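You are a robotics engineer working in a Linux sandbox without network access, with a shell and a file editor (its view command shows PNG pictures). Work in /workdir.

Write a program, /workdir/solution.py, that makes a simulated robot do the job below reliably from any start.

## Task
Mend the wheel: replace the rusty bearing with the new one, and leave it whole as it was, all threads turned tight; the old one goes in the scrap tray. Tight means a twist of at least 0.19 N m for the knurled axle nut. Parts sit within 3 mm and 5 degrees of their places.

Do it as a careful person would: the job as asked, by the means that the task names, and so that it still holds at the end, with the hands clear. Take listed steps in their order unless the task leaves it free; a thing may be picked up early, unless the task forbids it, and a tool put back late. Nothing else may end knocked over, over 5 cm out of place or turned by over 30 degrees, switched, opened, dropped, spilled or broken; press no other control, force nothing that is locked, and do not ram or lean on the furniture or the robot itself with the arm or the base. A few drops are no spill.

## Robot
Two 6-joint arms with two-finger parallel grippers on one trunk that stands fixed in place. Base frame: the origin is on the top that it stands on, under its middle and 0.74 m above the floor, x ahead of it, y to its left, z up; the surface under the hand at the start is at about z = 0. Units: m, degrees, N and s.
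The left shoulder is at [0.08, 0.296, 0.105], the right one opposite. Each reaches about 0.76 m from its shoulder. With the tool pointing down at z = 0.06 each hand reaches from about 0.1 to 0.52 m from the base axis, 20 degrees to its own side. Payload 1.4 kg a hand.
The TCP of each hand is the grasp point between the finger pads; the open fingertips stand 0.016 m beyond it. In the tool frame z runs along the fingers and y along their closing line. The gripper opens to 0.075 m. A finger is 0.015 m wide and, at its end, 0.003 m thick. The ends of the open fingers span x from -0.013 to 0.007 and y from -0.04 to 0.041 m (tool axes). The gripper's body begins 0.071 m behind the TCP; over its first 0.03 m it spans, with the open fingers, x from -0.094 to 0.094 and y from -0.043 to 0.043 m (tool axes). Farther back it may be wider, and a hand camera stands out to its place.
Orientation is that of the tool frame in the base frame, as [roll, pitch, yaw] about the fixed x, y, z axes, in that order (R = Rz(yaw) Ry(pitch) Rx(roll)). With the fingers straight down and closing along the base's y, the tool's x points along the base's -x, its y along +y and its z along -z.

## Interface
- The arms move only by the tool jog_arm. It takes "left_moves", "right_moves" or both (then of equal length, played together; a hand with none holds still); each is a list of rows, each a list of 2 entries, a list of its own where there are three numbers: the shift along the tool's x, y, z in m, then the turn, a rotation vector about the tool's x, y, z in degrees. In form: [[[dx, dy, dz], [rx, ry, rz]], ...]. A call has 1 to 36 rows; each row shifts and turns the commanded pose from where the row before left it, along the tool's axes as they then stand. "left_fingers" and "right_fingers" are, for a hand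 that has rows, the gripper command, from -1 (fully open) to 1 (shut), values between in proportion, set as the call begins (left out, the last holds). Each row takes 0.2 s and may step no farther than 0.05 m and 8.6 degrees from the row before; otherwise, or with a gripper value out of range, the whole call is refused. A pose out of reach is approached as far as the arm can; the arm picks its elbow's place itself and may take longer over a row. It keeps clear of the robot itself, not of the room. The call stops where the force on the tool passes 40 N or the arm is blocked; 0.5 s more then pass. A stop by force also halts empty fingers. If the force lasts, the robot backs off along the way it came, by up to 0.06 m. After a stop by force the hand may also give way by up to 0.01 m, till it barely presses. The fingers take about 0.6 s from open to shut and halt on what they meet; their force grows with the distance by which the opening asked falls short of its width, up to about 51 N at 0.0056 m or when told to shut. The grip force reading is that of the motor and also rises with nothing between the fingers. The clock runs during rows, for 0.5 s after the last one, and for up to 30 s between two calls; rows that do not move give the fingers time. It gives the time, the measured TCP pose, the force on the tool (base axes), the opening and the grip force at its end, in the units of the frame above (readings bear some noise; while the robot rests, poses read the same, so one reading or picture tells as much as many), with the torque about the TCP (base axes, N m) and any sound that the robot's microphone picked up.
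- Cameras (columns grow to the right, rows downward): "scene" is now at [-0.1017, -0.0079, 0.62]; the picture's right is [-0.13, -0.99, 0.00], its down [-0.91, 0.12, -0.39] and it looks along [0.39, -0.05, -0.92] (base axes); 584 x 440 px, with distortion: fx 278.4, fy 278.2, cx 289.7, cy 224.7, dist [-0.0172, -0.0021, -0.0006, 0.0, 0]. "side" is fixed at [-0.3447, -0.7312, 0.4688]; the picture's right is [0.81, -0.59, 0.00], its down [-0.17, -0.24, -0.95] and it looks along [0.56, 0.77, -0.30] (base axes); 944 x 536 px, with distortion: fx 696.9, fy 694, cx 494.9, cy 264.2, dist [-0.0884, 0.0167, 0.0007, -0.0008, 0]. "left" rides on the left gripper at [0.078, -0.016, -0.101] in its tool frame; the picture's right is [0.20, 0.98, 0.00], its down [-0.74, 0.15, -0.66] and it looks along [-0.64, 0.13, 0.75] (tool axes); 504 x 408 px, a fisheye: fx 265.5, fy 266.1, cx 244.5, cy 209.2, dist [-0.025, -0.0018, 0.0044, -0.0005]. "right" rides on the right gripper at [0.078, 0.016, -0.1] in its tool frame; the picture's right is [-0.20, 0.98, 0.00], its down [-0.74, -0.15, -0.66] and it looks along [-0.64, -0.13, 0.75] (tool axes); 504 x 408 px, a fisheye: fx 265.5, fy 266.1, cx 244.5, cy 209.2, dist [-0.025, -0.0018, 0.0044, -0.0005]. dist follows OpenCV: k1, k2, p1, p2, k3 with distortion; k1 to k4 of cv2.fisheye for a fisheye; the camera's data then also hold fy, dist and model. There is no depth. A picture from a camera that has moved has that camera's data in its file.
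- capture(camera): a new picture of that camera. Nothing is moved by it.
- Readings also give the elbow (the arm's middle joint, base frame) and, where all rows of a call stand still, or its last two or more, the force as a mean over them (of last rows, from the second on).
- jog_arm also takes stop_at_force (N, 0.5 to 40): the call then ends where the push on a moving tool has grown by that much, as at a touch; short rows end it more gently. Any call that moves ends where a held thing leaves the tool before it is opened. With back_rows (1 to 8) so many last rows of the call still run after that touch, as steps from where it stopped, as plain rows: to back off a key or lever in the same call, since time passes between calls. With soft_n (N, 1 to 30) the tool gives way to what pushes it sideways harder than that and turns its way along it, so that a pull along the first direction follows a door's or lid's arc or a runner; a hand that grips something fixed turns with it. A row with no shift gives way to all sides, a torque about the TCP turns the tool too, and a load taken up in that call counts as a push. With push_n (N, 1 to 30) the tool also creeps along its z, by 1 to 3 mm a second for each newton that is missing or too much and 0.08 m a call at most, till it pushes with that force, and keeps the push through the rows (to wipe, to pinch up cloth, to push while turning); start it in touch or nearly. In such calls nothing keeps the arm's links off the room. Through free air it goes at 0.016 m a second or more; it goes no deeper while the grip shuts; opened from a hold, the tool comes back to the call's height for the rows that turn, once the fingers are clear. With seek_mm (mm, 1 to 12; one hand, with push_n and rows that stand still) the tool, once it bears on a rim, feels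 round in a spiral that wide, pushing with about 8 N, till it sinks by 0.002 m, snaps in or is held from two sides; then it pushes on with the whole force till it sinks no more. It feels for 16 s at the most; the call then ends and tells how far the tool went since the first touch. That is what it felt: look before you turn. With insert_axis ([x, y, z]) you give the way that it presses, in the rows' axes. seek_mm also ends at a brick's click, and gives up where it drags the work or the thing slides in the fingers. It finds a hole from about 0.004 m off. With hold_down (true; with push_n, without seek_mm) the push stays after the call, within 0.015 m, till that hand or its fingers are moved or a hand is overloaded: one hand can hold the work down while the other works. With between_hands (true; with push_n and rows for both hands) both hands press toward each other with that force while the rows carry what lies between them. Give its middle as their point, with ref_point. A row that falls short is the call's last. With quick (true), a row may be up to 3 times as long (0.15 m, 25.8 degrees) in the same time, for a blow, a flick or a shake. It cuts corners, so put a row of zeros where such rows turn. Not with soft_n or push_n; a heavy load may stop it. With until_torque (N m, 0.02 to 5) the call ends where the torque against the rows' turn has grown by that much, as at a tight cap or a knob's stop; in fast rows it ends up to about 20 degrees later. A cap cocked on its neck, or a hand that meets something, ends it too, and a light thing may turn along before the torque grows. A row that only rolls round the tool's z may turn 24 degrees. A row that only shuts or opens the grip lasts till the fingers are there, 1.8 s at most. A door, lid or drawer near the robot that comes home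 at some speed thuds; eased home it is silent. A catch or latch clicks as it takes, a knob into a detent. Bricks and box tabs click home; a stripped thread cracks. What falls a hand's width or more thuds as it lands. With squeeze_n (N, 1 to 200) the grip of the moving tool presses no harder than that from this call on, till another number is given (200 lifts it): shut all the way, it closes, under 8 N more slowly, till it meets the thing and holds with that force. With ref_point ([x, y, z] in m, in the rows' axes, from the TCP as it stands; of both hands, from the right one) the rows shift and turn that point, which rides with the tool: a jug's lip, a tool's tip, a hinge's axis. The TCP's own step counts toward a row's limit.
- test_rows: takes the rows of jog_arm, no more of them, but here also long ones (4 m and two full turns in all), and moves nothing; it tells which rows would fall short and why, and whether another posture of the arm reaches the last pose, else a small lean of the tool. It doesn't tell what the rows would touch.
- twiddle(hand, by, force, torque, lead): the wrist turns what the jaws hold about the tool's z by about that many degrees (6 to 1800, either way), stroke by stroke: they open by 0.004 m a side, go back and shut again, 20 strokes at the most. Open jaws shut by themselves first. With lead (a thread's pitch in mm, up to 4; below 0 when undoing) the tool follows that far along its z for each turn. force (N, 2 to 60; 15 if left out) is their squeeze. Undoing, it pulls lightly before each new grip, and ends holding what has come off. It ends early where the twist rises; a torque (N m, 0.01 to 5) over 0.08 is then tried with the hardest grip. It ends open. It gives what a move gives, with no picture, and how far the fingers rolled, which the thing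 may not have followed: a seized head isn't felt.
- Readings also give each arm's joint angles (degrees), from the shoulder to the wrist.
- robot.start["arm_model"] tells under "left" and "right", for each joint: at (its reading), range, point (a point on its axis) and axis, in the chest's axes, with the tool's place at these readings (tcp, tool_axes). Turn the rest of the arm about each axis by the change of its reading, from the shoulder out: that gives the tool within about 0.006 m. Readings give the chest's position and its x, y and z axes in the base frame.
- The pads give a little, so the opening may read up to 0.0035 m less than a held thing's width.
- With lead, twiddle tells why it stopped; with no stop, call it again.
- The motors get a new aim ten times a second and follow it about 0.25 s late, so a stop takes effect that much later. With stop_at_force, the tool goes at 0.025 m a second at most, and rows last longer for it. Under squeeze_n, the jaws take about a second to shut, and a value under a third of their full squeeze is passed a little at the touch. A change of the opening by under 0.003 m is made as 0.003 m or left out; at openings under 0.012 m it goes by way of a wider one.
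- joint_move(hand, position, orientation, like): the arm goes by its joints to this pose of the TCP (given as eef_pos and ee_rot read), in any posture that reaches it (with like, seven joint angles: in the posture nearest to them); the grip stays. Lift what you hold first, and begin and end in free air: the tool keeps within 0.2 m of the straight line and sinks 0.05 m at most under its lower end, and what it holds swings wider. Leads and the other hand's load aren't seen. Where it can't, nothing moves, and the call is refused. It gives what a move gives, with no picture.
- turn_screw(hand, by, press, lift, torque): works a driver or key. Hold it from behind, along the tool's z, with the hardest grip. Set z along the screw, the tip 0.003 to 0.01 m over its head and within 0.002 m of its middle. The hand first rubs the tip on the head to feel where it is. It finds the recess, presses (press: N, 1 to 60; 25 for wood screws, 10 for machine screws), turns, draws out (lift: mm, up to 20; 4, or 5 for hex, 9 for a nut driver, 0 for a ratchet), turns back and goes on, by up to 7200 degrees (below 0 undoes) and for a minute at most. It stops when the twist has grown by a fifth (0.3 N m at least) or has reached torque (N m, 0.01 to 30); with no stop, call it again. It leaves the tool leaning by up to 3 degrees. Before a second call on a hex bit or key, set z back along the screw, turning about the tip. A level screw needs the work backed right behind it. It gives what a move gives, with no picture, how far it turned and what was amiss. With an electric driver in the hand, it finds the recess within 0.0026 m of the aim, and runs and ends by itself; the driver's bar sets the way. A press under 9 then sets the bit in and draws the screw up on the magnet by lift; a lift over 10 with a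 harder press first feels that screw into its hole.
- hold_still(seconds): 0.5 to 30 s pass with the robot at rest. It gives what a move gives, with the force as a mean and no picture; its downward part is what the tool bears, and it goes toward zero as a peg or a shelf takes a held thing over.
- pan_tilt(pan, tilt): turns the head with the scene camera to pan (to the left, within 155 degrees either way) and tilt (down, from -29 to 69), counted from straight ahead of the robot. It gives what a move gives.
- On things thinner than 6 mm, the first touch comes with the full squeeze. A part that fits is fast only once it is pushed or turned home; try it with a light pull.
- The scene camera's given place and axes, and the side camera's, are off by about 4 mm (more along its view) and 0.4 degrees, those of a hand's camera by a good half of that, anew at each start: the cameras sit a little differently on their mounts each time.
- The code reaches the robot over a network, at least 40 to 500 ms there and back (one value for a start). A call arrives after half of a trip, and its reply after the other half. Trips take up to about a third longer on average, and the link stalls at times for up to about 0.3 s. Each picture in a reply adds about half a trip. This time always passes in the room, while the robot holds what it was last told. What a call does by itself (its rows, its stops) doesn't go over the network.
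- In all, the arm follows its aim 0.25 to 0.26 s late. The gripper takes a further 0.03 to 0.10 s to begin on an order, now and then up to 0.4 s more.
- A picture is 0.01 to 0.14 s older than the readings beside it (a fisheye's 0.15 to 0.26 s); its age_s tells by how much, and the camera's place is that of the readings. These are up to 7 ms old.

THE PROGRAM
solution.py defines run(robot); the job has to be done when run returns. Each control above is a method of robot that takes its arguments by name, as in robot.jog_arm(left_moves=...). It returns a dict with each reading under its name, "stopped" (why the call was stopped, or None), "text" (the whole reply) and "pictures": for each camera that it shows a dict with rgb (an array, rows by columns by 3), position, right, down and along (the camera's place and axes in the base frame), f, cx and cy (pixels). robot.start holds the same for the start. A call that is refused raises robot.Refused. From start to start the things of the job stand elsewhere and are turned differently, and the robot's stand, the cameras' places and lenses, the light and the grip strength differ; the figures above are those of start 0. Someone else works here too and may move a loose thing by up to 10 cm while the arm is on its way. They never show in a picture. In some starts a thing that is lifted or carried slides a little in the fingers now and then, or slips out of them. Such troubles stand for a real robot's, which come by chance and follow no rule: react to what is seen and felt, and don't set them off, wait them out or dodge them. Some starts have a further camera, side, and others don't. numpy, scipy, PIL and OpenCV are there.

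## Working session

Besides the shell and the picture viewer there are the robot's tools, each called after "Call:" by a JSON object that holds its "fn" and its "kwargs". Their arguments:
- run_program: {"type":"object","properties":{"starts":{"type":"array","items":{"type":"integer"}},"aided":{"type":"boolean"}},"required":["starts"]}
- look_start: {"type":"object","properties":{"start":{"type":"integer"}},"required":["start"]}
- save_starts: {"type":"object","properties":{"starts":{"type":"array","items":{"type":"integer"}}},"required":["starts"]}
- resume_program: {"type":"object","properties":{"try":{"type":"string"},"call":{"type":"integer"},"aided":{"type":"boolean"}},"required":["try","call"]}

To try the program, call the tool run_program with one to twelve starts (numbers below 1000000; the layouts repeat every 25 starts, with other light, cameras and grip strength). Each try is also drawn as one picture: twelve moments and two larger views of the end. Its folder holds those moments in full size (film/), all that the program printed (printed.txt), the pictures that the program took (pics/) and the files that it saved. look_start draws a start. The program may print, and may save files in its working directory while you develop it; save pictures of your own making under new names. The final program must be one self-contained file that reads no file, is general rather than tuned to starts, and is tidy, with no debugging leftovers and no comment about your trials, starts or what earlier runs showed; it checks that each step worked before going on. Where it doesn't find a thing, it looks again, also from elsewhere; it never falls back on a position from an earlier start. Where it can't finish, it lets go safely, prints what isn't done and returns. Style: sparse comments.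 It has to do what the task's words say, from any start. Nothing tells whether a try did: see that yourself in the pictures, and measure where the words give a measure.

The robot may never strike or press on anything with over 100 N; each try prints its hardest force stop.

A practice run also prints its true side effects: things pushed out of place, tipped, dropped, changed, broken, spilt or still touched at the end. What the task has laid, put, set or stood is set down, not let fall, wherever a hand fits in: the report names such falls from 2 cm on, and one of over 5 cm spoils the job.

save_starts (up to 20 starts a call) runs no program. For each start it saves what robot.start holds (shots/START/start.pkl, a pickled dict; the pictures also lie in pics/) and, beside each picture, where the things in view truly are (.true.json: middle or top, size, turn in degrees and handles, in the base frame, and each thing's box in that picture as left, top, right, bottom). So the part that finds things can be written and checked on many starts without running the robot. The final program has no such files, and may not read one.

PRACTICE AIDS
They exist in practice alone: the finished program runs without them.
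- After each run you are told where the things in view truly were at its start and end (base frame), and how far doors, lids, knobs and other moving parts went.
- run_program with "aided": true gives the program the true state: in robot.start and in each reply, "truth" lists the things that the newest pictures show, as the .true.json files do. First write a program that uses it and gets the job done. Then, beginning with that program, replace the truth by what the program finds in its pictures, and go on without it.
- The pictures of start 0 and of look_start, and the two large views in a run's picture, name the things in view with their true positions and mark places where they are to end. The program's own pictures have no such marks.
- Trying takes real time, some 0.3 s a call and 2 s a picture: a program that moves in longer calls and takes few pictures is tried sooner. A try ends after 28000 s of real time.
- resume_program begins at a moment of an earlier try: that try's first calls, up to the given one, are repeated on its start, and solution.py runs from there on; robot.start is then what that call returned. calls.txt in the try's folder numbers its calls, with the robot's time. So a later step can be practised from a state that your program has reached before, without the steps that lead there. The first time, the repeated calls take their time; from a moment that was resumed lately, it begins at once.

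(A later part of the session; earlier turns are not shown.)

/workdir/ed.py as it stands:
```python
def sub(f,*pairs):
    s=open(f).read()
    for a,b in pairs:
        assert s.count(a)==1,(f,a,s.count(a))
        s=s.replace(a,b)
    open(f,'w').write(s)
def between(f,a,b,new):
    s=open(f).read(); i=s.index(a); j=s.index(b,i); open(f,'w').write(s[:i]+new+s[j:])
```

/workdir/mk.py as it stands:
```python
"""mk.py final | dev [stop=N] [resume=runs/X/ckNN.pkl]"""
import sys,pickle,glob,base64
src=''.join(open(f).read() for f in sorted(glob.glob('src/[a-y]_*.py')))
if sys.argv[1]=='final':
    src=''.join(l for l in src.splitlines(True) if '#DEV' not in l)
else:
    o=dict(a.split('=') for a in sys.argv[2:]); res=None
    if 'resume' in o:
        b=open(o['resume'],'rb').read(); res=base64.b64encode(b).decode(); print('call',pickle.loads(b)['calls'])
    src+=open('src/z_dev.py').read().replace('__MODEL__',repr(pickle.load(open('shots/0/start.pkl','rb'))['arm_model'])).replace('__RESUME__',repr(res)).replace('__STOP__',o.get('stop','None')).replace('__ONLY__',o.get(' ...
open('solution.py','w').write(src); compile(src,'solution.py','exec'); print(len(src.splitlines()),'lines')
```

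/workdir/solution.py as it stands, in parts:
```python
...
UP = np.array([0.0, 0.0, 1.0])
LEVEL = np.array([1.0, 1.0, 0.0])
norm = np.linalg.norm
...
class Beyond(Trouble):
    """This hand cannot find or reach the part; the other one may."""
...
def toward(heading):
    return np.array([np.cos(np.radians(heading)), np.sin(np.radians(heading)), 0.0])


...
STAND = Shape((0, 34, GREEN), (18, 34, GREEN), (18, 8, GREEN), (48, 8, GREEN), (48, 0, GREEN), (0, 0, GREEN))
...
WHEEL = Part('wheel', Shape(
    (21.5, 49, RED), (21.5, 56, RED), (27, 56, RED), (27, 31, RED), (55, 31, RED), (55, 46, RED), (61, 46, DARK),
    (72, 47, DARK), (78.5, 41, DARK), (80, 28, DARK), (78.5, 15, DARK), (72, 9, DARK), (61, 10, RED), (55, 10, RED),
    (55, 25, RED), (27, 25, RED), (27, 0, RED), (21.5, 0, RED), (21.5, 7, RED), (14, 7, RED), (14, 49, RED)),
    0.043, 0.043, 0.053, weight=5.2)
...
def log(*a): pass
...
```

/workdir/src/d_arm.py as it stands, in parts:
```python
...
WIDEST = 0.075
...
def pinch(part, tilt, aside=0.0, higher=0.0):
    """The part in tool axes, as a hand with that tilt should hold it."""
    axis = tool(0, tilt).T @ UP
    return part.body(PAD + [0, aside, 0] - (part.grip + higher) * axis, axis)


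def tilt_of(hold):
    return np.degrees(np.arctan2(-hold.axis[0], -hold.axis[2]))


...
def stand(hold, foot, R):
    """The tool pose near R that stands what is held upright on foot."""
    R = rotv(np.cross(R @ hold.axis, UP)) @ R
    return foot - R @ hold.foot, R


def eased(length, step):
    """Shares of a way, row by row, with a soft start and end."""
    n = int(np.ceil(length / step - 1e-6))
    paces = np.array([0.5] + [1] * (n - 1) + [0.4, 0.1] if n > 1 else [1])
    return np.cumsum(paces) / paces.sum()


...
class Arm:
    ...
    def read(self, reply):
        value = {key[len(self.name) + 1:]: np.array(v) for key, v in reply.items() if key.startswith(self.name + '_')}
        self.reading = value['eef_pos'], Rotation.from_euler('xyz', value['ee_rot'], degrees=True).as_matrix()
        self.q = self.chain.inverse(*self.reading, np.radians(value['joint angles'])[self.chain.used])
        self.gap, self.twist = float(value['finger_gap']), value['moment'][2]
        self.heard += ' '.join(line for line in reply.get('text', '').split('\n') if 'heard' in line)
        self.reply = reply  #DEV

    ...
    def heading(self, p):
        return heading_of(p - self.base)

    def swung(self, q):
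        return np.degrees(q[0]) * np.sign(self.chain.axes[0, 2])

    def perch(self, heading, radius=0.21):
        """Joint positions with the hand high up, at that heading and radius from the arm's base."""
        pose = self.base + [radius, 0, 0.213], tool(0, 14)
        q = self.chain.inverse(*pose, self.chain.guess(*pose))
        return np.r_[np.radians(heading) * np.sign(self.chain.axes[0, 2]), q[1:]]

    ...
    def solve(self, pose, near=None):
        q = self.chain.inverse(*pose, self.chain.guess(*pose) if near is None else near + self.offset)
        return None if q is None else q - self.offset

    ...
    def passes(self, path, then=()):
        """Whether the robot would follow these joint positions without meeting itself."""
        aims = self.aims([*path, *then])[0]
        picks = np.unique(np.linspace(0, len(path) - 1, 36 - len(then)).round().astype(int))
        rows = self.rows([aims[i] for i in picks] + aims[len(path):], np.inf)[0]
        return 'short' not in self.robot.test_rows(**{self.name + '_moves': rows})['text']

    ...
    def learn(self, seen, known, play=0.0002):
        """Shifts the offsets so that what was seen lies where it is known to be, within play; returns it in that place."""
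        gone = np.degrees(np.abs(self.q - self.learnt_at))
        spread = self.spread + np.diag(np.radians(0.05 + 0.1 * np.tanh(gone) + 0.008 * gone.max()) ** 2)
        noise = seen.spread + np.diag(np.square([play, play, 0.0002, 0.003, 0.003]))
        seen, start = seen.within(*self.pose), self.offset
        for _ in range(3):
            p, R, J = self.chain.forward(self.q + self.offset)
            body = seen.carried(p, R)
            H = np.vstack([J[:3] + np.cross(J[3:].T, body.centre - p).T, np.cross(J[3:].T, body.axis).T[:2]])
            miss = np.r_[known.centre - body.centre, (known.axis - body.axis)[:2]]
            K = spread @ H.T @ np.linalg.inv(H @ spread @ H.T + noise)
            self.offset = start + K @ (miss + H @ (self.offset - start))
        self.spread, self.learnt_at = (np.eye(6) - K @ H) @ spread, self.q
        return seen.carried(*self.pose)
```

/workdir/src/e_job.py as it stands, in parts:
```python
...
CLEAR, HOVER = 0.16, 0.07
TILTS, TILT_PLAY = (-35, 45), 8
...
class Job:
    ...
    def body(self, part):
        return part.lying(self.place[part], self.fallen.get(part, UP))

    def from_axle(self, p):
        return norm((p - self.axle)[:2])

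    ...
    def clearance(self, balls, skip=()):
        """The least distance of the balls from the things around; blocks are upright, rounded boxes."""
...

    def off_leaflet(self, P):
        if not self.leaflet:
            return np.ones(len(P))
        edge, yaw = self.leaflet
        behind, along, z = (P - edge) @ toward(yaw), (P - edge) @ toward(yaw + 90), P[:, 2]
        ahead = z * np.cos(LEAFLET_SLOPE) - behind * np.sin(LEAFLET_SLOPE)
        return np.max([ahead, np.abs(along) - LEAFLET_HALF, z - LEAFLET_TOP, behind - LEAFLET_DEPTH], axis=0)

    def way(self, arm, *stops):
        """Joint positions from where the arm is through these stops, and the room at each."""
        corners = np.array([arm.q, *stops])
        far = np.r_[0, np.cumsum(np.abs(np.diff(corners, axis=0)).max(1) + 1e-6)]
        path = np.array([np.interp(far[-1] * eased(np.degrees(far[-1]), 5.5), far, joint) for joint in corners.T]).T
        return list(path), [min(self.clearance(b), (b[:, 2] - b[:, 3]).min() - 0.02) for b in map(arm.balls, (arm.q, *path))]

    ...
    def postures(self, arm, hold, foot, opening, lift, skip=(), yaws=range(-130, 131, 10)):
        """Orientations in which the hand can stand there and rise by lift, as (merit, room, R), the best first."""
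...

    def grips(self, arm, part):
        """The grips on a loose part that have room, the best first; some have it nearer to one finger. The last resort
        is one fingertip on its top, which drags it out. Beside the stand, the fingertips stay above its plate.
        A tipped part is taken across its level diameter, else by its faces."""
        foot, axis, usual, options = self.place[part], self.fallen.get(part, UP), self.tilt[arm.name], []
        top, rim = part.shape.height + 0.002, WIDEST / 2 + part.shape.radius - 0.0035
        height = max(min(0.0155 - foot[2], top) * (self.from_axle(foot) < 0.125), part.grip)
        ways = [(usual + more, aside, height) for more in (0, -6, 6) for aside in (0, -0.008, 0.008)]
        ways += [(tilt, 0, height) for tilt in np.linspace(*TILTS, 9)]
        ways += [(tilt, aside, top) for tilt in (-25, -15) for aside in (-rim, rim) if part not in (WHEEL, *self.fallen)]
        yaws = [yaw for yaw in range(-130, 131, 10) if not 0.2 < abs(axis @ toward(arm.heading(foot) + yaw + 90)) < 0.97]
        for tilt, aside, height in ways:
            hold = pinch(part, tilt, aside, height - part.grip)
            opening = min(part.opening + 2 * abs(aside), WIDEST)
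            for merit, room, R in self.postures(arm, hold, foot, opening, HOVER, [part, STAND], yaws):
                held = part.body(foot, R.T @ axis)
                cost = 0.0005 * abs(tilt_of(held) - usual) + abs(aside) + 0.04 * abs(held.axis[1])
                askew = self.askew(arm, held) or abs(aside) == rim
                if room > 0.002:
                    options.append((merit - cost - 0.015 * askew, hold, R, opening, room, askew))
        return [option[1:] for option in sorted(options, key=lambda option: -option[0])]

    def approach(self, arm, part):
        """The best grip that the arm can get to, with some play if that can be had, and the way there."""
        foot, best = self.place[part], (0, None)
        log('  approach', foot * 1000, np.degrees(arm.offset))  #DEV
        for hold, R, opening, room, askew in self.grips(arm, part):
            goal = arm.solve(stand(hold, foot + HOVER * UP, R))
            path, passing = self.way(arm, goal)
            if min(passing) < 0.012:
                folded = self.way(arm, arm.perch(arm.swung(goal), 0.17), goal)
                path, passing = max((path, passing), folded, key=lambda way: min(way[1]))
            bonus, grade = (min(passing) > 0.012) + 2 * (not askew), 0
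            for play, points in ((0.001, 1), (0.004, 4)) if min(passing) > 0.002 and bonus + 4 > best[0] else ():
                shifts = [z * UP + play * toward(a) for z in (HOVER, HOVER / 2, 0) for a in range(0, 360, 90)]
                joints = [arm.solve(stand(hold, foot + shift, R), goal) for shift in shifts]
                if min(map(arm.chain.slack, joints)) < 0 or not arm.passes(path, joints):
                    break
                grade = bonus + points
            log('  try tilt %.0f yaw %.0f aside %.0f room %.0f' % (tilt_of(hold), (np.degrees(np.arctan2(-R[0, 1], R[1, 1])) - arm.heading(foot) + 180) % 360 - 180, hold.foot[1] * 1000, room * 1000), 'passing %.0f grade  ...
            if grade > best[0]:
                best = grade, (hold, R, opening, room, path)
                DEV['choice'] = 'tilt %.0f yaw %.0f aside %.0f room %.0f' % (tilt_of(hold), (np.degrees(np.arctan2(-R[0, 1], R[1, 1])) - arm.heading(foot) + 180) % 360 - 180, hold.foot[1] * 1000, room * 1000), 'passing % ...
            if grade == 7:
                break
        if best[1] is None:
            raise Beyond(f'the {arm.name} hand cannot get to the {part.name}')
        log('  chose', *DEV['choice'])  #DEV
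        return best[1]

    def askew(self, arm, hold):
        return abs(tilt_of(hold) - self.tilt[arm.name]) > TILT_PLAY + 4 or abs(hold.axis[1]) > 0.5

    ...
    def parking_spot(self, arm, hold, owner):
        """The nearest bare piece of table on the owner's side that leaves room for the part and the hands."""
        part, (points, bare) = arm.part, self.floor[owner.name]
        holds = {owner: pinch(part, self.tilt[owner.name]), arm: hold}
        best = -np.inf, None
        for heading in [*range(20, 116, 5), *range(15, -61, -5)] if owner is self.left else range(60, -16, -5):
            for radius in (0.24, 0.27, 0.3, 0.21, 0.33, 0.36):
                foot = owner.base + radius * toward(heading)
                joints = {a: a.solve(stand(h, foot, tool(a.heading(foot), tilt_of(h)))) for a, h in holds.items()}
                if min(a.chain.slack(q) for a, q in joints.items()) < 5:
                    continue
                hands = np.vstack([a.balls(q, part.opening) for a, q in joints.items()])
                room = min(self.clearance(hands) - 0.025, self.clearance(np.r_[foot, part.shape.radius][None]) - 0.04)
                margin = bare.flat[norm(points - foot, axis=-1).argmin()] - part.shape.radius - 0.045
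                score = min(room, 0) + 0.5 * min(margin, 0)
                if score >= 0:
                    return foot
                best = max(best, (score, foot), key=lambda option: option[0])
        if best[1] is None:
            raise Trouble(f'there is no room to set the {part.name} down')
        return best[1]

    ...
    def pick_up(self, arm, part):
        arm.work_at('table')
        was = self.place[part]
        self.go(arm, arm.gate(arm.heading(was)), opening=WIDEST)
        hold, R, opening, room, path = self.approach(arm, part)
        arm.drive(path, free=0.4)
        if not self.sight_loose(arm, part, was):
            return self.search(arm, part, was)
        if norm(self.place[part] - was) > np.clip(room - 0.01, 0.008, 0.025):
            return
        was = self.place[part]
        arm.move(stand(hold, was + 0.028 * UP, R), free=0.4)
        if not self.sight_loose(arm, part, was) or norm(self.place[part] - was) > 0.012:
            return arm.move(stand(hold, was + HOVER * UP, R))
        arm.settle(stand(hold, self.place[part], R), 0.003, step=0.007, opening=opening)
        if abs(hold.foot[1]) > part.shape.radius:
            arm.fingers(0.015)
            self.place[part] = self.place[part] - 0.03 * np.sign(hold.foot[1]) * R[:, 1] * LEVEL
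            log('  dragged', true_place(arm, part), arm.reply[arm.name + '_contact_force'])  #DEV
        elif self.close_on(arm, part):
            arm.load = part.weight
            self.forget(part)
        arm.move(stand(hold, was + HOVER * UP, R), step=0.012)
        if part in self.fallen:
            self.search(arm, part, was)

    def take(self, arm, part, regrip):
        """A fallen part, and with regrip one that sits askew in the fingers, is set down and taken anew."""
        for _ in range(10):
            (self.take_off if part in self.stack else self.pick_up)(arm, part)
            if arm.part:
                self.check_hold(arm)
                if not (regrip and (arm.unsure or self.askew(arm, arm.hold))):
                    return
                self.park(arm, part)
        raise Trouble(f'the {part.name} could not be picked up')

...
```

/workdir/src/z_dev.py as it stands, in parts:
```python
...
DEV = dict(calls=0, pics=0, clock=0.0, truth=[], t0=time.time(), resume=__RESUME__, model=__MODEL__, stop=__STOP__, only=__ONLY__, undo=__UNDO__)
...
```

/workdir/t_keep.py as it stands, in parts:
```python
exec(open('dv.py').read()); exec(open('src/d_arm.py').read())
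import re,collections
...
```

```bash
cd /workdir && python3 - <<'E'
from ed import *
f='src/e_job.py'
between(f,"    def grips(self, arm, part):","    def askew(self, arm, hold):",'''    def grips(self, arm, part):
        """The grips on a loose part that have room, the best first; some have it nearer to one finger. The last resort
        is one fingertip on its top, which drags it into the open. Beside the stand, the fingertips stay above its plate.
        A tipped part is taken across its level diameter, else by its faces."""
        foot, axis, usual, options = self.place[part], self.fallen.get(part, UP), self.tilt[arm.name], []
        top, rim = part.shape.height + 0.002, WIDEST / 2 + part.shape.radius - 0.0035
        height = max(min(0.0155 - foot[2], top) * (self.from_axle(foot) < 0.125), part.grip)
        ways = [(usual + more, aside, height) for more in (0, -6, 6) for aside in (0, -0.008, 0.008)]
        ways += [(tilt, 0, height) for tilt in np.linspace(*TILTS, 9)]
        ways += [(tilt, aside, top) for tilt in (-25, -15) for aside in (-rim, rim) if part not in (WHEEL, *self.fallen)]
        yaws = [yaw for yaw in range(-130, 131, 10) if not 0.2 < abs(axis @ toward(arm.heading(foot) + yaw + 90)) < 0.97]
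        for tilt, aside, height in ways:
            hold = pinch(part, tilt, aside, height - part.grip)
            opening, drags = min(part.opening + 2 * abs(aside), WIDEST), abs(aside) == rim
            for merit, room, R in self.postures(arm, hold, foot, opening, HOVER, [part, STAND], yaws):
                held = part.body(foot, R.T @ axis)
                cost = 0.0005 * abs(tilt_of(held) - usual) + abs(aside) + 0.04 * abs(held.axis[1])
                askew = self.askew(arm, held) or drags
                if room > 0.002 and (not drags or self.room_at(dragged(hold, foot, R), part) > self.room_at(foot, part) + 0.02):
                    options.append((merit - cost - 0.015 * askew, hold, R, opening, room, askew))
        return [option[1:] for option in sorted(options, key=lambda option: -option[0])]

    def has_play(self, arm, path, hold, foot, R, play):
        """Whether, at the end of that path, the robot lets the hand go down to the foot and that far to all sides."""
        shifts = [z * UP + play * toward(a) for z in (HOVER, HOVER / 2, 0) for a in range(0, 360, 90)]
        joints = [arm.solve(stand(hold, foot + shift, R), path[-1]) for shift in shifts]
        return min(map(arm.chain.slack, joints)) >= 0 and arm.passes(path, joints)

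    def approach(self, arm, part):
        """The best grip that the arm can get to, with as much play as can be had, and the way there."""
        foot, best = self.place[part], (0, None)
        log('  approach', foot * 1000, np.degrees(arm.offset))  #DEV
        for hold, R, opening, room, askew in self.grips(arm, part):
            goal = arm.solve(stand(hold, foot + HOVER * UP, R))
            path, passing = self.way(arm, goal)
            if min(passing) < 0.012:
                folded = self.way(arm, arm.perch(arm.swung(goal), 0.17), goal)
                path, passing = max((path, passing), folded, key=lambda way: min(way[1]))
            bonus, grade = (min(passing) > 0.012) + 2 * (not askew), 0
            for play, points in ((0.008, 5), (0.004, 4), (0.001, 1)):
                if min(passing) > 0.002 and bonus + points > best[0] and self.has_play(arm, path, hold, foot, R, play):
                    best = bonus + points, (hold, R, opening, room, path)
                    grade = bonus + points  #DEV
                    DEV['choice'] = 'tilt %.0f yaw %.0f aside %.0f room %.0f' % (tilt_of(hold), (np.degrees(np.arctan2(-R[0, 1], R[1, 1])) - arm.heading(foot) + 180) % 360 - 180, hold.foot[1] * 1000, room * 1000), 'passing %.0f grade %d' % (min(passing) * 1000, grade)  #DEV
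            log('  try tilt %.0f yaw %.0f aside %.0f room %.0f' % (tilt_of(hold), (np.degrees(np.arctan2(-R[0, 1], R[1, 1])) - arm.heading(foot) + 180) % 360 - 180, hold.foot[1] * 1000, room * 1000), 'passing %.0f grade %d' % (min(passing) * 1000, grade), DEV.pop('rows', '') if grade < 4 else '')  #DEV
            if best[0] == 8:
                break
        if best[1] is None:
            raise Beyond(f'the {arm.name} hand cannot get to the {part.name}')
        log('  chose', *DEV['choice'])  #DEV
        return best[1]

''')
sub(f,("            bonus, grade = (min(passing) > 0.012) + 2 * (not askew), 0\n","            bonus = (min(passing) > 0.012) + 2 * (not askew)\n            grade = 0  #DEV\n"),
("    def off_leaflet(self, P):","""    def room_at(self, foot, part):
        return self.clearance(np.r_[foot, part.shape.radius][None], [part])

    def off_leaflet(self, P):"""),
("self.clearance(np.r_[foot, part.shape.radius][None]) - 0.04)","self.room_at(foot, part) - 0.04)"),
("self.place[part] - 0.03 * np.sign(hold.foot[1]) * R[:, 1] * LEVEL","dragged(hold, self.place[part], R)"),
("""        if norm(self.place[part] - was) > np.clip(room - 0.01, 0.008, 0.025):
            return
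        was = self.place[part]
""","""        moved, was = norm(self.place[part] - was), self.place[part]
        if moved > np.clip(room - 0.01, 0.008, 0.025) or not self.has_play(arm, [arm.q], hold, was, R, 0.004 * (moved > 0.004)):
            return
"""))
sub('src/d_arm.py',("def eased(length, step):","""def dragged(hold, foot, R):
    \"\"\"About where the part ends when the finger that stands on it closes.\"\"\"
    return foot - 0.025 * np.sign(hold.foot[1]) * R[:, 1] * LEVEL


def eased(length, step):"""))
E
sed -i 's/> self.room_at(foot, part) + 0.02):/> self.room_at(foot, part) + 0.018):/' src/e_job.py
python3 mk.py dev only=1 && sed -i 's/        for _ in range(10):\n            try:/XX/' solution.py && python3 - <<'E'
s=open('/workdir/solution.py').read()
s=s.replace("        for _ in range(10):\n            try:","        for _ in range(3):\n            try:")
open('/workdir/solution.py','w').write(s)
E
```

```text
1737 lines
```

Call:
{"fn": "run_program", "kwargs": {"starts": [0,3,10,13,16,17,23,18,43,7,5,19], "aided": true}}

```text
start 0: the program ran to its end; ended at 121 s after 211 calls; force stops 0; side effects: inner bearing is still touched; picture: runs/046_start0/film.png
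truly, at the start (base frame, m): bearing middle [0.041, -0.127, 0.008], turned -161.0 degrees; sack truck wheel middle [0.165, 0.05, 0.071], turned -90.0 degrees; bearing middle [0.165, 0.05, 0.1], turned -90.0 degrees; spacer collar middle [0.165, 0.05, 0.113], turned -90.0 degrees; knurled axle nut middle [0.165, 0.05, 0.127], turned -90.0 degrees; hub cap middle [0.165, 0.05, 0.144], turned -90.0 degrees; scrap tray inside top [0.26, -0.22, 0.004], turned -90.0 degrees; leaflet middle [0.398, 0.096, 0.133], turned -91.0 degrees; scrap tray middle [0.26, -0.22, 0.018], turned -90.0 degrees; deadbolt middle [0.665, -0.01, 0.01], turned -11.0 degrees
truly, at the end (base frame, m): bearing middle [0.169, 0.048, 0.166], turned -64.0 degrees; sack truck wheel middle [0.165, 0.05, 0.071], turned -90.0 degrees; bearing middle [0.165, 0.05, 0.1], turned -90.0 degrees; spacer collar middle [0.165, 0.05, 0.113], turned -90.0 degrees; knurled axle nut middle [0.165, 0.05, 0.127], turned -90.0 degrees; hub cap middle [0.165, 0.05, 0.144], turned -90.0 degrees; scrap tray inside top [0.26, -0.22, 0.004], turned -90.0 degrees; leaflet middle [0.398, 0.096, 0.133], turned -91.0 degrees; scrap tray middle [0.26, -0.22, 0.018], turned -90.0 degrees; bolt keep middle [0.315, 0.75, 0.012], turned -86.0 degrees
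The wheel is mended.

start 3: the program ran to its end; ended at 108 s after 154 calls; force stops 0; side effects: inner bearing is still touched; picture: runs/046_start3/film.png
truly, at the start (base frame, m): bearing middle [0.121, -0.193, 0.008], turned 81.0 degrees; sack truck wheel middle [0.165, 0.0, 0.071], turned -90.0 degrees; bearing middle [0.165, 0.0, 0.1], turned -90.0 degrees; spacer collar middle [0.165, 0.0, 0.113], turned -90.0 degrees; knurled axle nut middle [0.165, 0.0, 0.127], turned -90.0 degrees; hub cap middle [0.165, 0.0, 0.144], turned -90.0 degrees; scrap tray inside top [0.26, -0.27, 0.004], turned -90.0 degrees; scrap tray middle [0.26, -0.27, 0.018], turned -90.0 degrees; leaflet middle [0.413, 0.108, 0.133], turned -85.0 degrees; deadbolt middle [0.665, -0.06, 0.01], turned -11.0 degrees; bolt keep middle [0.315, 0.7, 0.012], turned -86.0 degrees
truly, at the end (base frame, m): bearing middle [0.168, -0.002, 0.161], turned 7.0 degrees; sack truck wheel middle [0.165, 0.0, 0.071], turned -90.0 degrees; bearing middle [0.165, 0.0, 0.1], turned -90.0 degrees; spacer collar middle [0.165, 0.0, 0.113], turned -90.0 degrees; knurled axle nut middle [0.165, 0.0, 0.127], turned -90.0 degrees; hub cap middle [0.165, 0.0, 0.144], turned -90.0 degrees; scrap tray inside top [0.258, -0.264, 0.004], turned -90.0 degrees; leaflet middle [0.413, 0.108, 0.133], turned -85.0 degrees; scrap tray middle [0.258, -0.264, 0.018], turned -90.0 degrees; bolt keep middle [0.315, 0.7, 0.012], turned -86.0 degrees; door key middle [0.429, 0.785, 0.042], turned -90.0 degrees; lock cover middle [0.305, 0.84, 0.007], turned -90.0 degrees
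The wheel is mended.

start 10: the program ran to its end; ended at 84 s after 115 calls; force stops 0; side effects: inner bearing is still touched; picture: runs/046_start10/film.png
truly, at the start (base frame, m): bearing middle [0.034, -0.109, 0.008], turned 129.0 degrees; sack truck wheel middle [0.165, 0.05, 0.071], turned -90.0 degrees; bearing middle [0.165, 0.05, 0.1], turned -90.0 degrees; spacer collar middle [0.165, 0.05, 0.113], turned -90.0 degrees; knurled axle nut middle [0.165, 0.05, 0.127], turned -90.0 degrees; hub cap middle [0.165, 0.05, 0.144], turned -90.0 degrees; scrap tray inside top [0.26, -0.22, 0.004], turned -90.0 degrees; scrap tray middle [0.26, -0.22, 0.018], turned -90.0 degrees; leaflet middle [0.465, -0.029, 0.133], turned -87.0 degrees; deadbolt middle [0.665, -0.01, 0.01], turned -11.0 degrees
truly, at the end (base frame, m): bearing middle [0.169, 0.046, 0.166], turned -125.0 degrees; sack truck wheel middle [0.165, 0.05, 0.071], turned -90.0 degrees; bearing middle [0.165, 0.05, 0.1], turned -90.0 degrees; spacer collar middle [0.165, 0.05, 0.113], turned -90.0 degrees; knurled axle nut middle [0.165, 0.05, 0.127], turned -90.0 degrees; hub cap middle [0.165, 0.05, 0.144], turned -90.0 degrees; scrap tray inside top [0.26, -0.22, 0.004], turned -90.0 degrees; leaflet middle [0.465, -0.029, 0.133], turned -87.0 degrees; scrap tray middle [0.26, -0.22, 0.018], turned -90.0 degrees; bolt keep middle [0.315, 0.75, 0.012], turned -86.0 degrees
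The wheel is mended.

start 13: the program ran to its end; ended at 179 s after 588 calls; force stops 0; side effects: inner bearing is still touched; picture: runs/046_start13/film.png
truly, at the start (base frame, m): bearing middle [0.028, -0.146, 0.008], turned -109.0 degrees; sack truck wheel middle [0.165, -0.05, 0.071], turned -90.0 degrees; bearing middle [0.165, -0.05, 0.1], turned -90.0 degrees; spacer collar middle [0.165, -0.05, 0.113], turned -90.0 degrees; knurled axle nut middle [0.165, -0.05, 0.127], turned -90.0 degrees; hub cap middle [0.165, -0.05, 0.144], turned -90.0 degrees; scrap tray inside top [0.26, -0.32, 0.004], turned -90.0 degrees; scrap tray middle [0.26, -0.32, 0.018], turned -90.0 degrees; leaflet middle [0.437, 0.033, 0.133], turned -109.0 degrees; deadbolt middle [0.665, -0.11, 0.01], turned -11.0 degrees; bolt keep middle [0.315, 0.65, 0.012], turned -86.0 degrees; way bar (green end pushed in: it drives in; red: o middle [0.514, 0.713, 0.108], slid to 0.005 (shut -0.005, open 0.005); electric cross screwdriver middle [0.519, 0.713, 0.159], turned -90.0 degrees; electric cross screwdriver shaft middle [0.52, 0.713, 0.055], turned to -0.0 degrees (shut 0.0, open 360.0); door key middle [0.429, 0.735, 0.042], turned -90.0 degrees
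truly, at the end (base frame, m): bearing middle [0.165, -0.053, 0.165], turned 13.0 degrees; sack truck wheel middle [0.165, -0.05, 0.071], turned -90.0 degrees; bearing middle [0.165, -0.05, 0.1], turned -90.0 degrees; spacer collar middle [0.165, -0.05, 0.113], turned -90.0 degrees; knurled axle nut middle [0.165, -0.05, 0.127], turned -90.0 degrees; hub cap middle [0.165, -0.05, 0.144], turned -90.0 degrees; scrap tray inside top [0.26, -0.32, 0.004], turned -90.0 degrees; leaflet middle [0.437, 0.033, 0.133], turned -109.0 degrees; bolt keep middle [0.315, 0.65, 0.012], turned -86.0 degrees; scrap tray middle [0.26, -0.32, 0.018], turned -90.0 degrees; lock cover middle [0.305, 0.79, 0.007], turned -90.0 degrees; door key middle [0.429, 0.735, 0.042], turned -90.0 degrees; electric cross screwdriver middle [0.519, 0.713, 0.159], turned -90.0 degrees; way bar (green end pushed in: it drives in; red: o middle [0.514, 0.713, 0.108], slid to 0.005 (shut -0.005, open 0.005); square spindle middle [0.425, 0.78, 0.033], turned -90.0 degrees
truly, parts that move: way bar (green end pushed in: it drives in; red: o slides from -5 (shut) to 5 (open) mm: 5 at the start, 5 to 5 on the way, 5 at the end; electric cross screwdriver shaft turns from 0 (shut) to 360 (open) degrees: -0 at the start, -0 to -0 on the way, -0 at the end
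The wheel is mended.

start 16: the program ran to its end; ended at 94 s after 53 calls; force stops 0; side effects: inner bearing is still touched; picture: runs/046_start16/film.png
truly, at the start (base frame, m): bearing middle [0.018, -0.125, 0.008], turned 39.0 degrees; sack truck wheel middle [0.165, 0.05, 0.071], turned -90.0 degrees; bearing middle [0.165, 0.05, 0.1], turned -90.0 degrees; spacer collar middle [0.165, 0.05, 0.113], turned -90.0 degrees; knurled axle nut middle [0.165, 0.05, 0.127], turned -90.0 degrees; hub cap middle [0.165, 0.05, 0.144], turned -90.0 degrees; scrap tray inside top [0.19, -0.098, 0.004], turned -89.0 degrees; leaflet middle [0.418, 0.129, 0.133], turned -86.0 degrees; scrap tray middle [0.19, -0.098, 0.018], turned -89.0 degrees; deadbolt middle [0.665, -0.01, 0.01], turned -11.0 degrees
truly, at the end (base frame, m): bearing middle [0.169, 0.047, 0.166], turned 149.0 degrees; sack truck wheel middle [0.165, 0.05, 0.071], turned -90.0 degrees; bearing middle [0.165, 0.05, 0.1], turned -90.0 degrees; spacer collar middle [0.165, 0.05, 0.113], turned -90.0 degrees; knurled axle nut middle [0.165, 0.05, 0.127], turned -90.0 degrees; hub cap middle [0.165, 0.05, 0.144], turned -90.0 degrees; scrap tray inside top [0.19, -0.098, 0.004], turned -89.0 degrees; scrap tray middle [0.19, -0.098, 0.018], turned -89.0 degrees; leaflet middle [0.418, 0.129, 0.133], turned -86.0 degrees; bolt keep middle [0.315, 0.75, 0.012], turned -86.0 degrees
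The wheel is mended.

start 17: the program ran to its end; ended at 213 s after 165 calls; force stops 0; side effects: none; picture: runs/046_start17/film.png
truly, at the start (base frame, m): bearing middle [-0.003, -0.113, 0.008], turned -132.0 degrees; sack truck wheel middle [0.165, -0.05, 0.071], turned -90.0 degrees; bearing middle [0.165, -0.05, 0.1], turned -90.0 degrees; spacer collar middle [0.165, -0.05, 0.113], turned -90.0 degrees; knurled axle nut middle [0.165, -0.05, 0.127], turned -90.0 degrees; hub cap middle [0.165, -0.05, 0.144], turned -90.0 degrees; scrap tray inside top [0.26, -0.32, 0.004], turned -90.0 degrees; scrap tray middle [0.26, -0.32, 0.018], turned -90.0 degrees; leaflet middle [0.447, -0.079, 0.133], turned -85.0 degrees; bolt keep middle [0.315, 0.65, 0.012], turned -86.0 degrees; way bar (green end pushed in: it drives in; red: o middle [0.514, 0.713, 0.108], slid to 0.005 (shut -0.005, open 0.005); electric cross screwdriver middle [0.519, 0.713, 0.159], turned -90.0 degrees; deadbolt middle [0.665, -0.11, 0.01], turned -11.0 degrees; electric cross screwdriver shaft middle [0.52, 0.713, 0.055], turned to -0.0 degrees (shut 0.0, open 360.0); door key middle [0.429, 0.735, 0.042], turned -90.0 degrees
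truly, at the end (base frame, m): bearing middle [-0.03, -0.137, 0.008], turned -150.0 degrees; sack truck wheel middle [0.165, -0.05, 0.071], turned -90.0 degrees; bearing middle [0.165, -0.05, 0.1], turned -90.0 degrees; spacer collar middle [0.165, -0.05, 0.113], turned -90.0 degrees; knurled axle nut middle [0.165, -0.05, 0.127], turned -90.0 degrees; hub cap middle [0.165, -0.05, 0.144], turned -90.0 degrees; scrap tray inside top [0.26, -0.32, 0.004], turned -90.0 degrees; scrap tray middle [0.26, -0.32, 0.018], turned -90.0 degrees; leaflet middle [0.447, -0.079, 0.133], turned -85.0 degrees; bolt keep middle [0.315, 0.65, 0.012], turned -86.0 degrees; door key middle [0.429, 0.735, 0.042], turned -90.0 degrees; lock cover middle [0.305, 0.79, 0.007], turned -90.0 degrees; electric cross screwdriver middle [0.519, 0.713, 0.159], turned -90.0 degrees; way bar (green end pushed in: it drives in; red: o middle [0.514, 0.713, 0.108], slid to 0.005 (shut -0.005, open 0.005); square spindle middle [0.425, 0.78, 0.033], turned -90.0 degrees
truly, parts that move: way bar (green end pushed in: it drives in; red: o slides from -5 (shut) to 5 (open) mm: 5 at the start, 5 to 5 on the way, 5 at the end; electric cross screwdriver shaft turns from 0 (shut) to 360 (open) degrees: -0 at the start, -0 to -0 on the way, -0 at the end
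598, in run
    if skip_step(job, i, name): continue  #DEV
       ~~~~~~~~~^^^^^^^^^^^^^^
  File "solution.py", line 1711, in skip_step
    job.shift(job.right, SPARE, job.put_on)
    ~~~~~~~~~^^^^^^^^^^^^^^^^^^^^^^^^^^^^^^
  File "solution.py", line 1561, in shift
    raise Trouble(f'the {part.name} could not be put in its place')
<run_path>.Trouble: the new bearing could not be put in its place

start 23: the program ran to its end; ended at 91 s after 51 calls; force stops 0; side effects: inner bearing is still touched; picture: runs/046_start23/film.png
truly, at the start (base frame, m): bearing middle [0.065, -0.111, 0.008], turned 42.0 degrees; sack truck wheel middle [0.165, 0.05, 0.071], turned -90.0 degrees; bearing middle [0.165, 0.05, 0.1], turned -90.0 degrees; spacer collar middle [0.165, 0.05, 0.113], turned -90.0 degrees; knurled axle nut middle [0.165, 0.05, 0.127], turned -90.0 degrees; hub cap middle [0.165, 0.05, 0.144], turned -90.0 degrees; scrap tray inside top [0.26, -0.22, 0.004], turned -90.0 degrees; scrap tray middle [0.26, -0.22, 0.018], turned -90.0 degrees; leaflet middle [0.477, -0.072, 0.133], turned -90.0 degrees; deadbolt middle [0.665, -0.01, 0.01], turned -11.0 degrees
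truly, at the end (base frame, m): bearing middle [0.167, 0.048, 0.165], turned 7.0 degrees; sack truck wheel middle [0.165, 0.05, 0.071], turned -90.0 degrees; bearing middle [0.165, 0.05, 0.1], turned -90.0 degrees; spacer collar middle [0.165, 0.05, 0.113], turned -90.0 degrees; knurled axle nut middle [0.165, 0.05, 0.127], turned -90.0 degrees; hub cap middle [0.165, 0.05, 0.144], turned -90.0 degrees; scrap tray inside top [0.26, -0.22, 0.004], turned -90.0 degrees; scrap tray middle [0.26, -0.22, 0.018], turned -90.0 degrees; leaflet middle [0.477, -0.072, 0.133], turned -90.0 degrees; bolt keep middle [0.315, 0.75, 0.012], turned -86.0 degrees
The wheel is mended.

start 18: the program ran to its end; ended at 148 s after 741 calls; force stops 0; side effects: none; picture: runs/046_start18/film.png
truly, at the start (base frame, m): bearing middle [0.004, -0.213, 0.008], turned 171.0 degrees; sack truck wheel middle [0.165, 0.0, 0.071], turned -90.0 degrees; bearing middle [0.165, 0.0, 0.1], turned -90.0 degrees; spacer collar middle [0.165, 0.0, 0.113], turned -90.0 degrees; knurled axle nut middle [0.165, 0.0, 0.127], turned -90.0 degrees; hub cap middle [0.165, 0.0, 0.144], turned -90.0 degrees; scrap tray inside top [0.26, -0.27, 0.004], turned -90.0 degrees; scrap tray middle [0.26, -0.27, 0.018], turned -90.0 degrees; leaflet middle [0.367, 0.088, 0.133], turned -91.0 degrees; bolt keep middle [0.315, 0.7, 0.012], turned -86.0 degrees; deadbolt middle [0.665, -0.06, 0.01], turned -11.0 degrees; door key middle [0.429, 0.785, 0.042], turned -90.0 degrees
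truly, at the end (base frame, m): bearing middle [0.004, -0.213, 0.008], turned 171.0 degrees; sack truck wheel middle [0.165, 0.0, 0.071], turned -90.0 degrees; bearing middle [0.165, 0.0, 0.1], turned -90.0 degrees; spacer collar middle [0.165, 0.0, 0.113], turned -90.0 degrees; knurled axle nut middle [0.165, 0.0, 0.127], turned -90.0 degrees; hub cap middle [0.165, 0.0, 0.144], turned -90.0 degrees; scrap tray inside top [0.26, -0.27, 0.004], turned -90.0 degrees; scrap tray middle [0.26, -0.27, 0.018], turned -90.0 degrees; bolt keep middle [0.315, 0.7, 0.012], turned -86.0 degrees; leaflet middle [0.367, 0.088, 0.133], turned -91.0 degrees; door key middle [0.429, 0.785, 0.042], turned -90.0 degrees; lock cover middle [0.305, 0.84, 0.007], turned -90.0 degrees
598, in run
    if skip_step(job, i, name): continue  #DEV
       ~~~~~~~~~^^^^^^^^^^^^^^
  File "solution.py", line 1711, in skip_step
    job.shift(job.right, SPARE, job.put_on)
    ~~~~~~~~~^^^^^^^^^^^^^^^^^^^^^^^^^^^^^^
  File "solution.py", line 1561, in shift
    raise Trouble(f'the {part.name} could not be put in its place')
<run_path>.Trouble: the new bearing could not be put in its place

start 43: the program ran to its end; ended at 335 s after 596 calls; force stops 0; side effects: none; picture: runs/046_start43/film.png
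truly, at the start (base frame, m): bearing middle [0.004, -0.213, 0.008], turned 171.0 degrees; sack truck wheel middle [0.165, 0.0, 0.071], turned -90.0 degrees; bearing middle [0.165, 0.0, 0.1], turned -90.0 degrees; spacer collar middle [0.165, 0.0, 0.113], turned -90.0 degrees; knurled axle nut middle [0.165, 0.0, 0.127], turned -90.0 degrees; hub cap middle [0.165, 0.0, 0.144], turned -90.0 degrees; scrap tray inside top [0.26, -0.27, 0.004], turned -90.0 degrees; scrap tray middle [0.26, -0.27, 0.018], turned -90.0 degrees; leaflet middle [0.367, 0.089, 0.133], turned -91.0 degrees; bolt keep middle [0.315, 0.7, 0.012], turned -86.0 degrees; deadbolt middle [0.665, -0.06, 0.01], turned -11.0 degrees; door key middle [0.429, 0.785, 0.042], turned -90.0 degrees
truly, at the end (base frame, m): bearing middle [0.004, -0.213, 0.008], turned 171.0 degrees; sack truck wheel middle [0.165, 0.0, 0.071], turned -90.0 degrees; bearing middle [0.165, 0.0, 0.1], turned -90.0 degrees; spacer collar middle [0.165, 0.0, 0.113], turned -90.0 degrees; knurled axle nut middle [0.165, 0.0, 0.127], turned -90.0 degrees; hub cap middle [0.165, 0.0, 0.144], turned -90.0 degrees; scrap tray inside top [0.26, -0.27, 0.004], turned -90.0 degrees; scrap tray middle [0.26, -0.27, 0.018], turned -90.0 degrees; bolt keep middle [0.315, 0.7, 0.012], turned -86.0 degrees; leaflet middle [0.367, 0.089, 0.133], turned -91.0 degrees; door key middle [0.429, 0.785, 0.042], turned -90.0 degrees; lock cover middle [0.305, 0.84, 0.007], turned -90.0 degrees
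598, in run
    if skip_step(job, i, name): continue  #DEV
       ~~~~~~~~~^^^^^^^^^^^^^^
  File "solution.py", line 1711, in skip_step
    job.shift(job.right, SPARE, job.put_on)
    ~~~~~~~~~^^^^^^^^^^^^^^^^^^^^^^^^^^^^^^
  File "solution.py", line 1561, in shift
    raise Trouble(f'the {part.name} could not be put in its place')
<run_path>.Trouble: the new bearing could not be put in its place

start 7: the program ran to its end; ended at 93 s after 64 calls; force stops 0; side effects: inner bearing is still touched; picture: runs/046_start7/film.png
truly, at the start (base frame, m): bearing middle [0.09, -0.031, 0.008], turned -79.0 degrees; sack truck wheel middle [0.165, 0.1, 0.071], turned -90.0 degrees; bearing middle [0.165, 0.1, 0.1], turned -90.0 degrees; spacer collar middle [0.165, 0.1, 0.113], turned -90.0 degrees; knurled axle nut middle [0.165, 0.1, 0.127], turned -90.0 degrees; hub cap middle [0.165, 0.1, 0.144], turned -90.0 degrees; scrap tray inside top [0.26, -0.17, 0.004], turned -90.0 degrees; scrap tray middle [0.26, -0.17, 0.018], turned -90.0 degrees; leaflet middle [0.453, 0.123, 0.133], turned -83.0 degrees
truly, at the end (base frame, m): bearing middle [0.172, 0.097, 0.167], turned -110.0 degrees; sack truck wheel middle [0.165, 0.1, 0.071], turned -90.0 degrees; bearing middle [0.165, 0.1, 0.1], turned -90.0 degrees; spacer collar middle [0.165, 0.1, 0.113], turned -90.0 degrees; knurled axle nut middle [0.165, 0.1, 0.127], turned -90.0 degrees; hub cap middle [0.165, 0.1, 0.144], turned -90.0 degrees; scrap tray inside top [0.26, -0.17, 0.004], turned -90.0 degrees; leaflet middle [0.453, 0.123, 0.133], turned -83.0 degrees; scrap tray middle [0.26, -0.17, 0.018], turned -90.0 degrees; bolt keep middle [0.315, 0.8, 0.012], turned -86.0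 degrees
The wheel is mended.

start 5: the program ran to its end; ended at 145 s after 333 calls; force stops 0; side effects: inner bearing is still touched; picture: runs/046_start5/film.png
truly, at the start (base frame, m): bearing middle [0.161, -0.194, 0.008], turned -138.0 degrees; sack truck wheel middle [0.165, 0.05, 0.071], turned -90.0 degrees; bearing middle [0.165, 0.05, 0.1], turned -90.0 degrees; spacer collar middle [0.165, 0.05, 0.113], turned -90.0 degrees; knurled axle nut middle [0.165, 0.05, 0.127], turned -90.0 degrees; hub cap middle [0.165, 0.05, 0.144], turned -90.0 degrees; scrap tray inside top [0.26, -0.22, 0.004], turned -90.0 degrees; leaflet middle [0.39, 0.139, 0.133], turned -95.0 degrees; scrap tray middle [0.26, -0.22, 0.018], turned -90.0 degrees; deadbolt middle [0.665, -0.01, 0.01], turned -11.0 degrees
truly, at the end (base frame, m): bearing middle [0.163, 0.049, 0.164], turned 79.0 degrees; sack truck wheel middle [0.165, 0.05, 0.071], turned -90.0 degrees; bearing middle [0.165, 0.05, 0.1], turned -90.0 degrees; spacer collar middle [0.165, 0.05, 0.113], turned -90.0 degrees; knurled axle nut middle [0.165, 0.05, 0.127], turned -90.0 degrees; hub cap middle [0.165, 0.05, 0.144], turned -90.0 degrees; scrap tray inside top [0.258, -0.211, 0.004], turned -84.0 degrees; leaflet middle [0.39, 0.139, 0.133], turned -95.0 degrees; scrap tray middle [0.258, -0.211, 0.018], turned -84.0 degrees; bolt keep middle [0.315, 0.75, 0.012], turned -86.0 degrees
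The wheel is mended.

start 19: the program ran to its end; ended at 75 s after 53 calls; force stops 0; side effects: inner bearing is still touched; picture: runs/046_start19/film.png
truly, at the start (base frame, m): bearing middle [0.116, -0.018, 0.008], turned 152.0 degrees; sack truck wheel middle [0.165, 0.1, 0.071], turned -90.0 degrees; bearing middle [0.165, 0.1, 0.1], turned -90.0 degrees; spacer collar middle [0.165, 0.1, 0.113], turned -90.0 degrees; knurled axle nut middle [0.165, 0.1, 0.127], turned -90.0 degrees; hub cap middle [0.165, 0.1, 0.144], turned -90.0 degrees; scrap tray inside top [0.26, -0.17, 0.004], turned -90.0 degrees; leaflet middle [0.396, 0.149, 0.133], turned -99.0 degrees; scrap tray middle [0.26, -0.17, 0.018], turned -90.0 degrees
truly, at the end (base frame, m): bearing middle [0.168, 0.097, 0.166], turned 157.0 degrees; sack truck wheel middle [0.165, 0.1, 0.071], turned -90.0 degrees; bearing middle [0.165, 0.1, 0.1], turned -90.0 degrees; spacer collar middle [0.165, 0.1, 0.113], turned -90.0 degrees; knurled axle nut middle [0.165, 0.1, 0.127], turned -90.0 degrees; hub cap middle [0.165, 0.1, 0.144], turned -90.0 degrees; scrap tray inside top [0.26, -0.17, 0.004], turned -90.0 degrees; leaflet middle [0.396, 0.149, 0.133], turned -99.0 degrees; scrap tray middle [0.26, -0.17, 0.018], turned -90.0 degrees; bolt keep middle [0.315, 0.8, 0.012], turned -86.0 degrees
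The wheel is mended.
```

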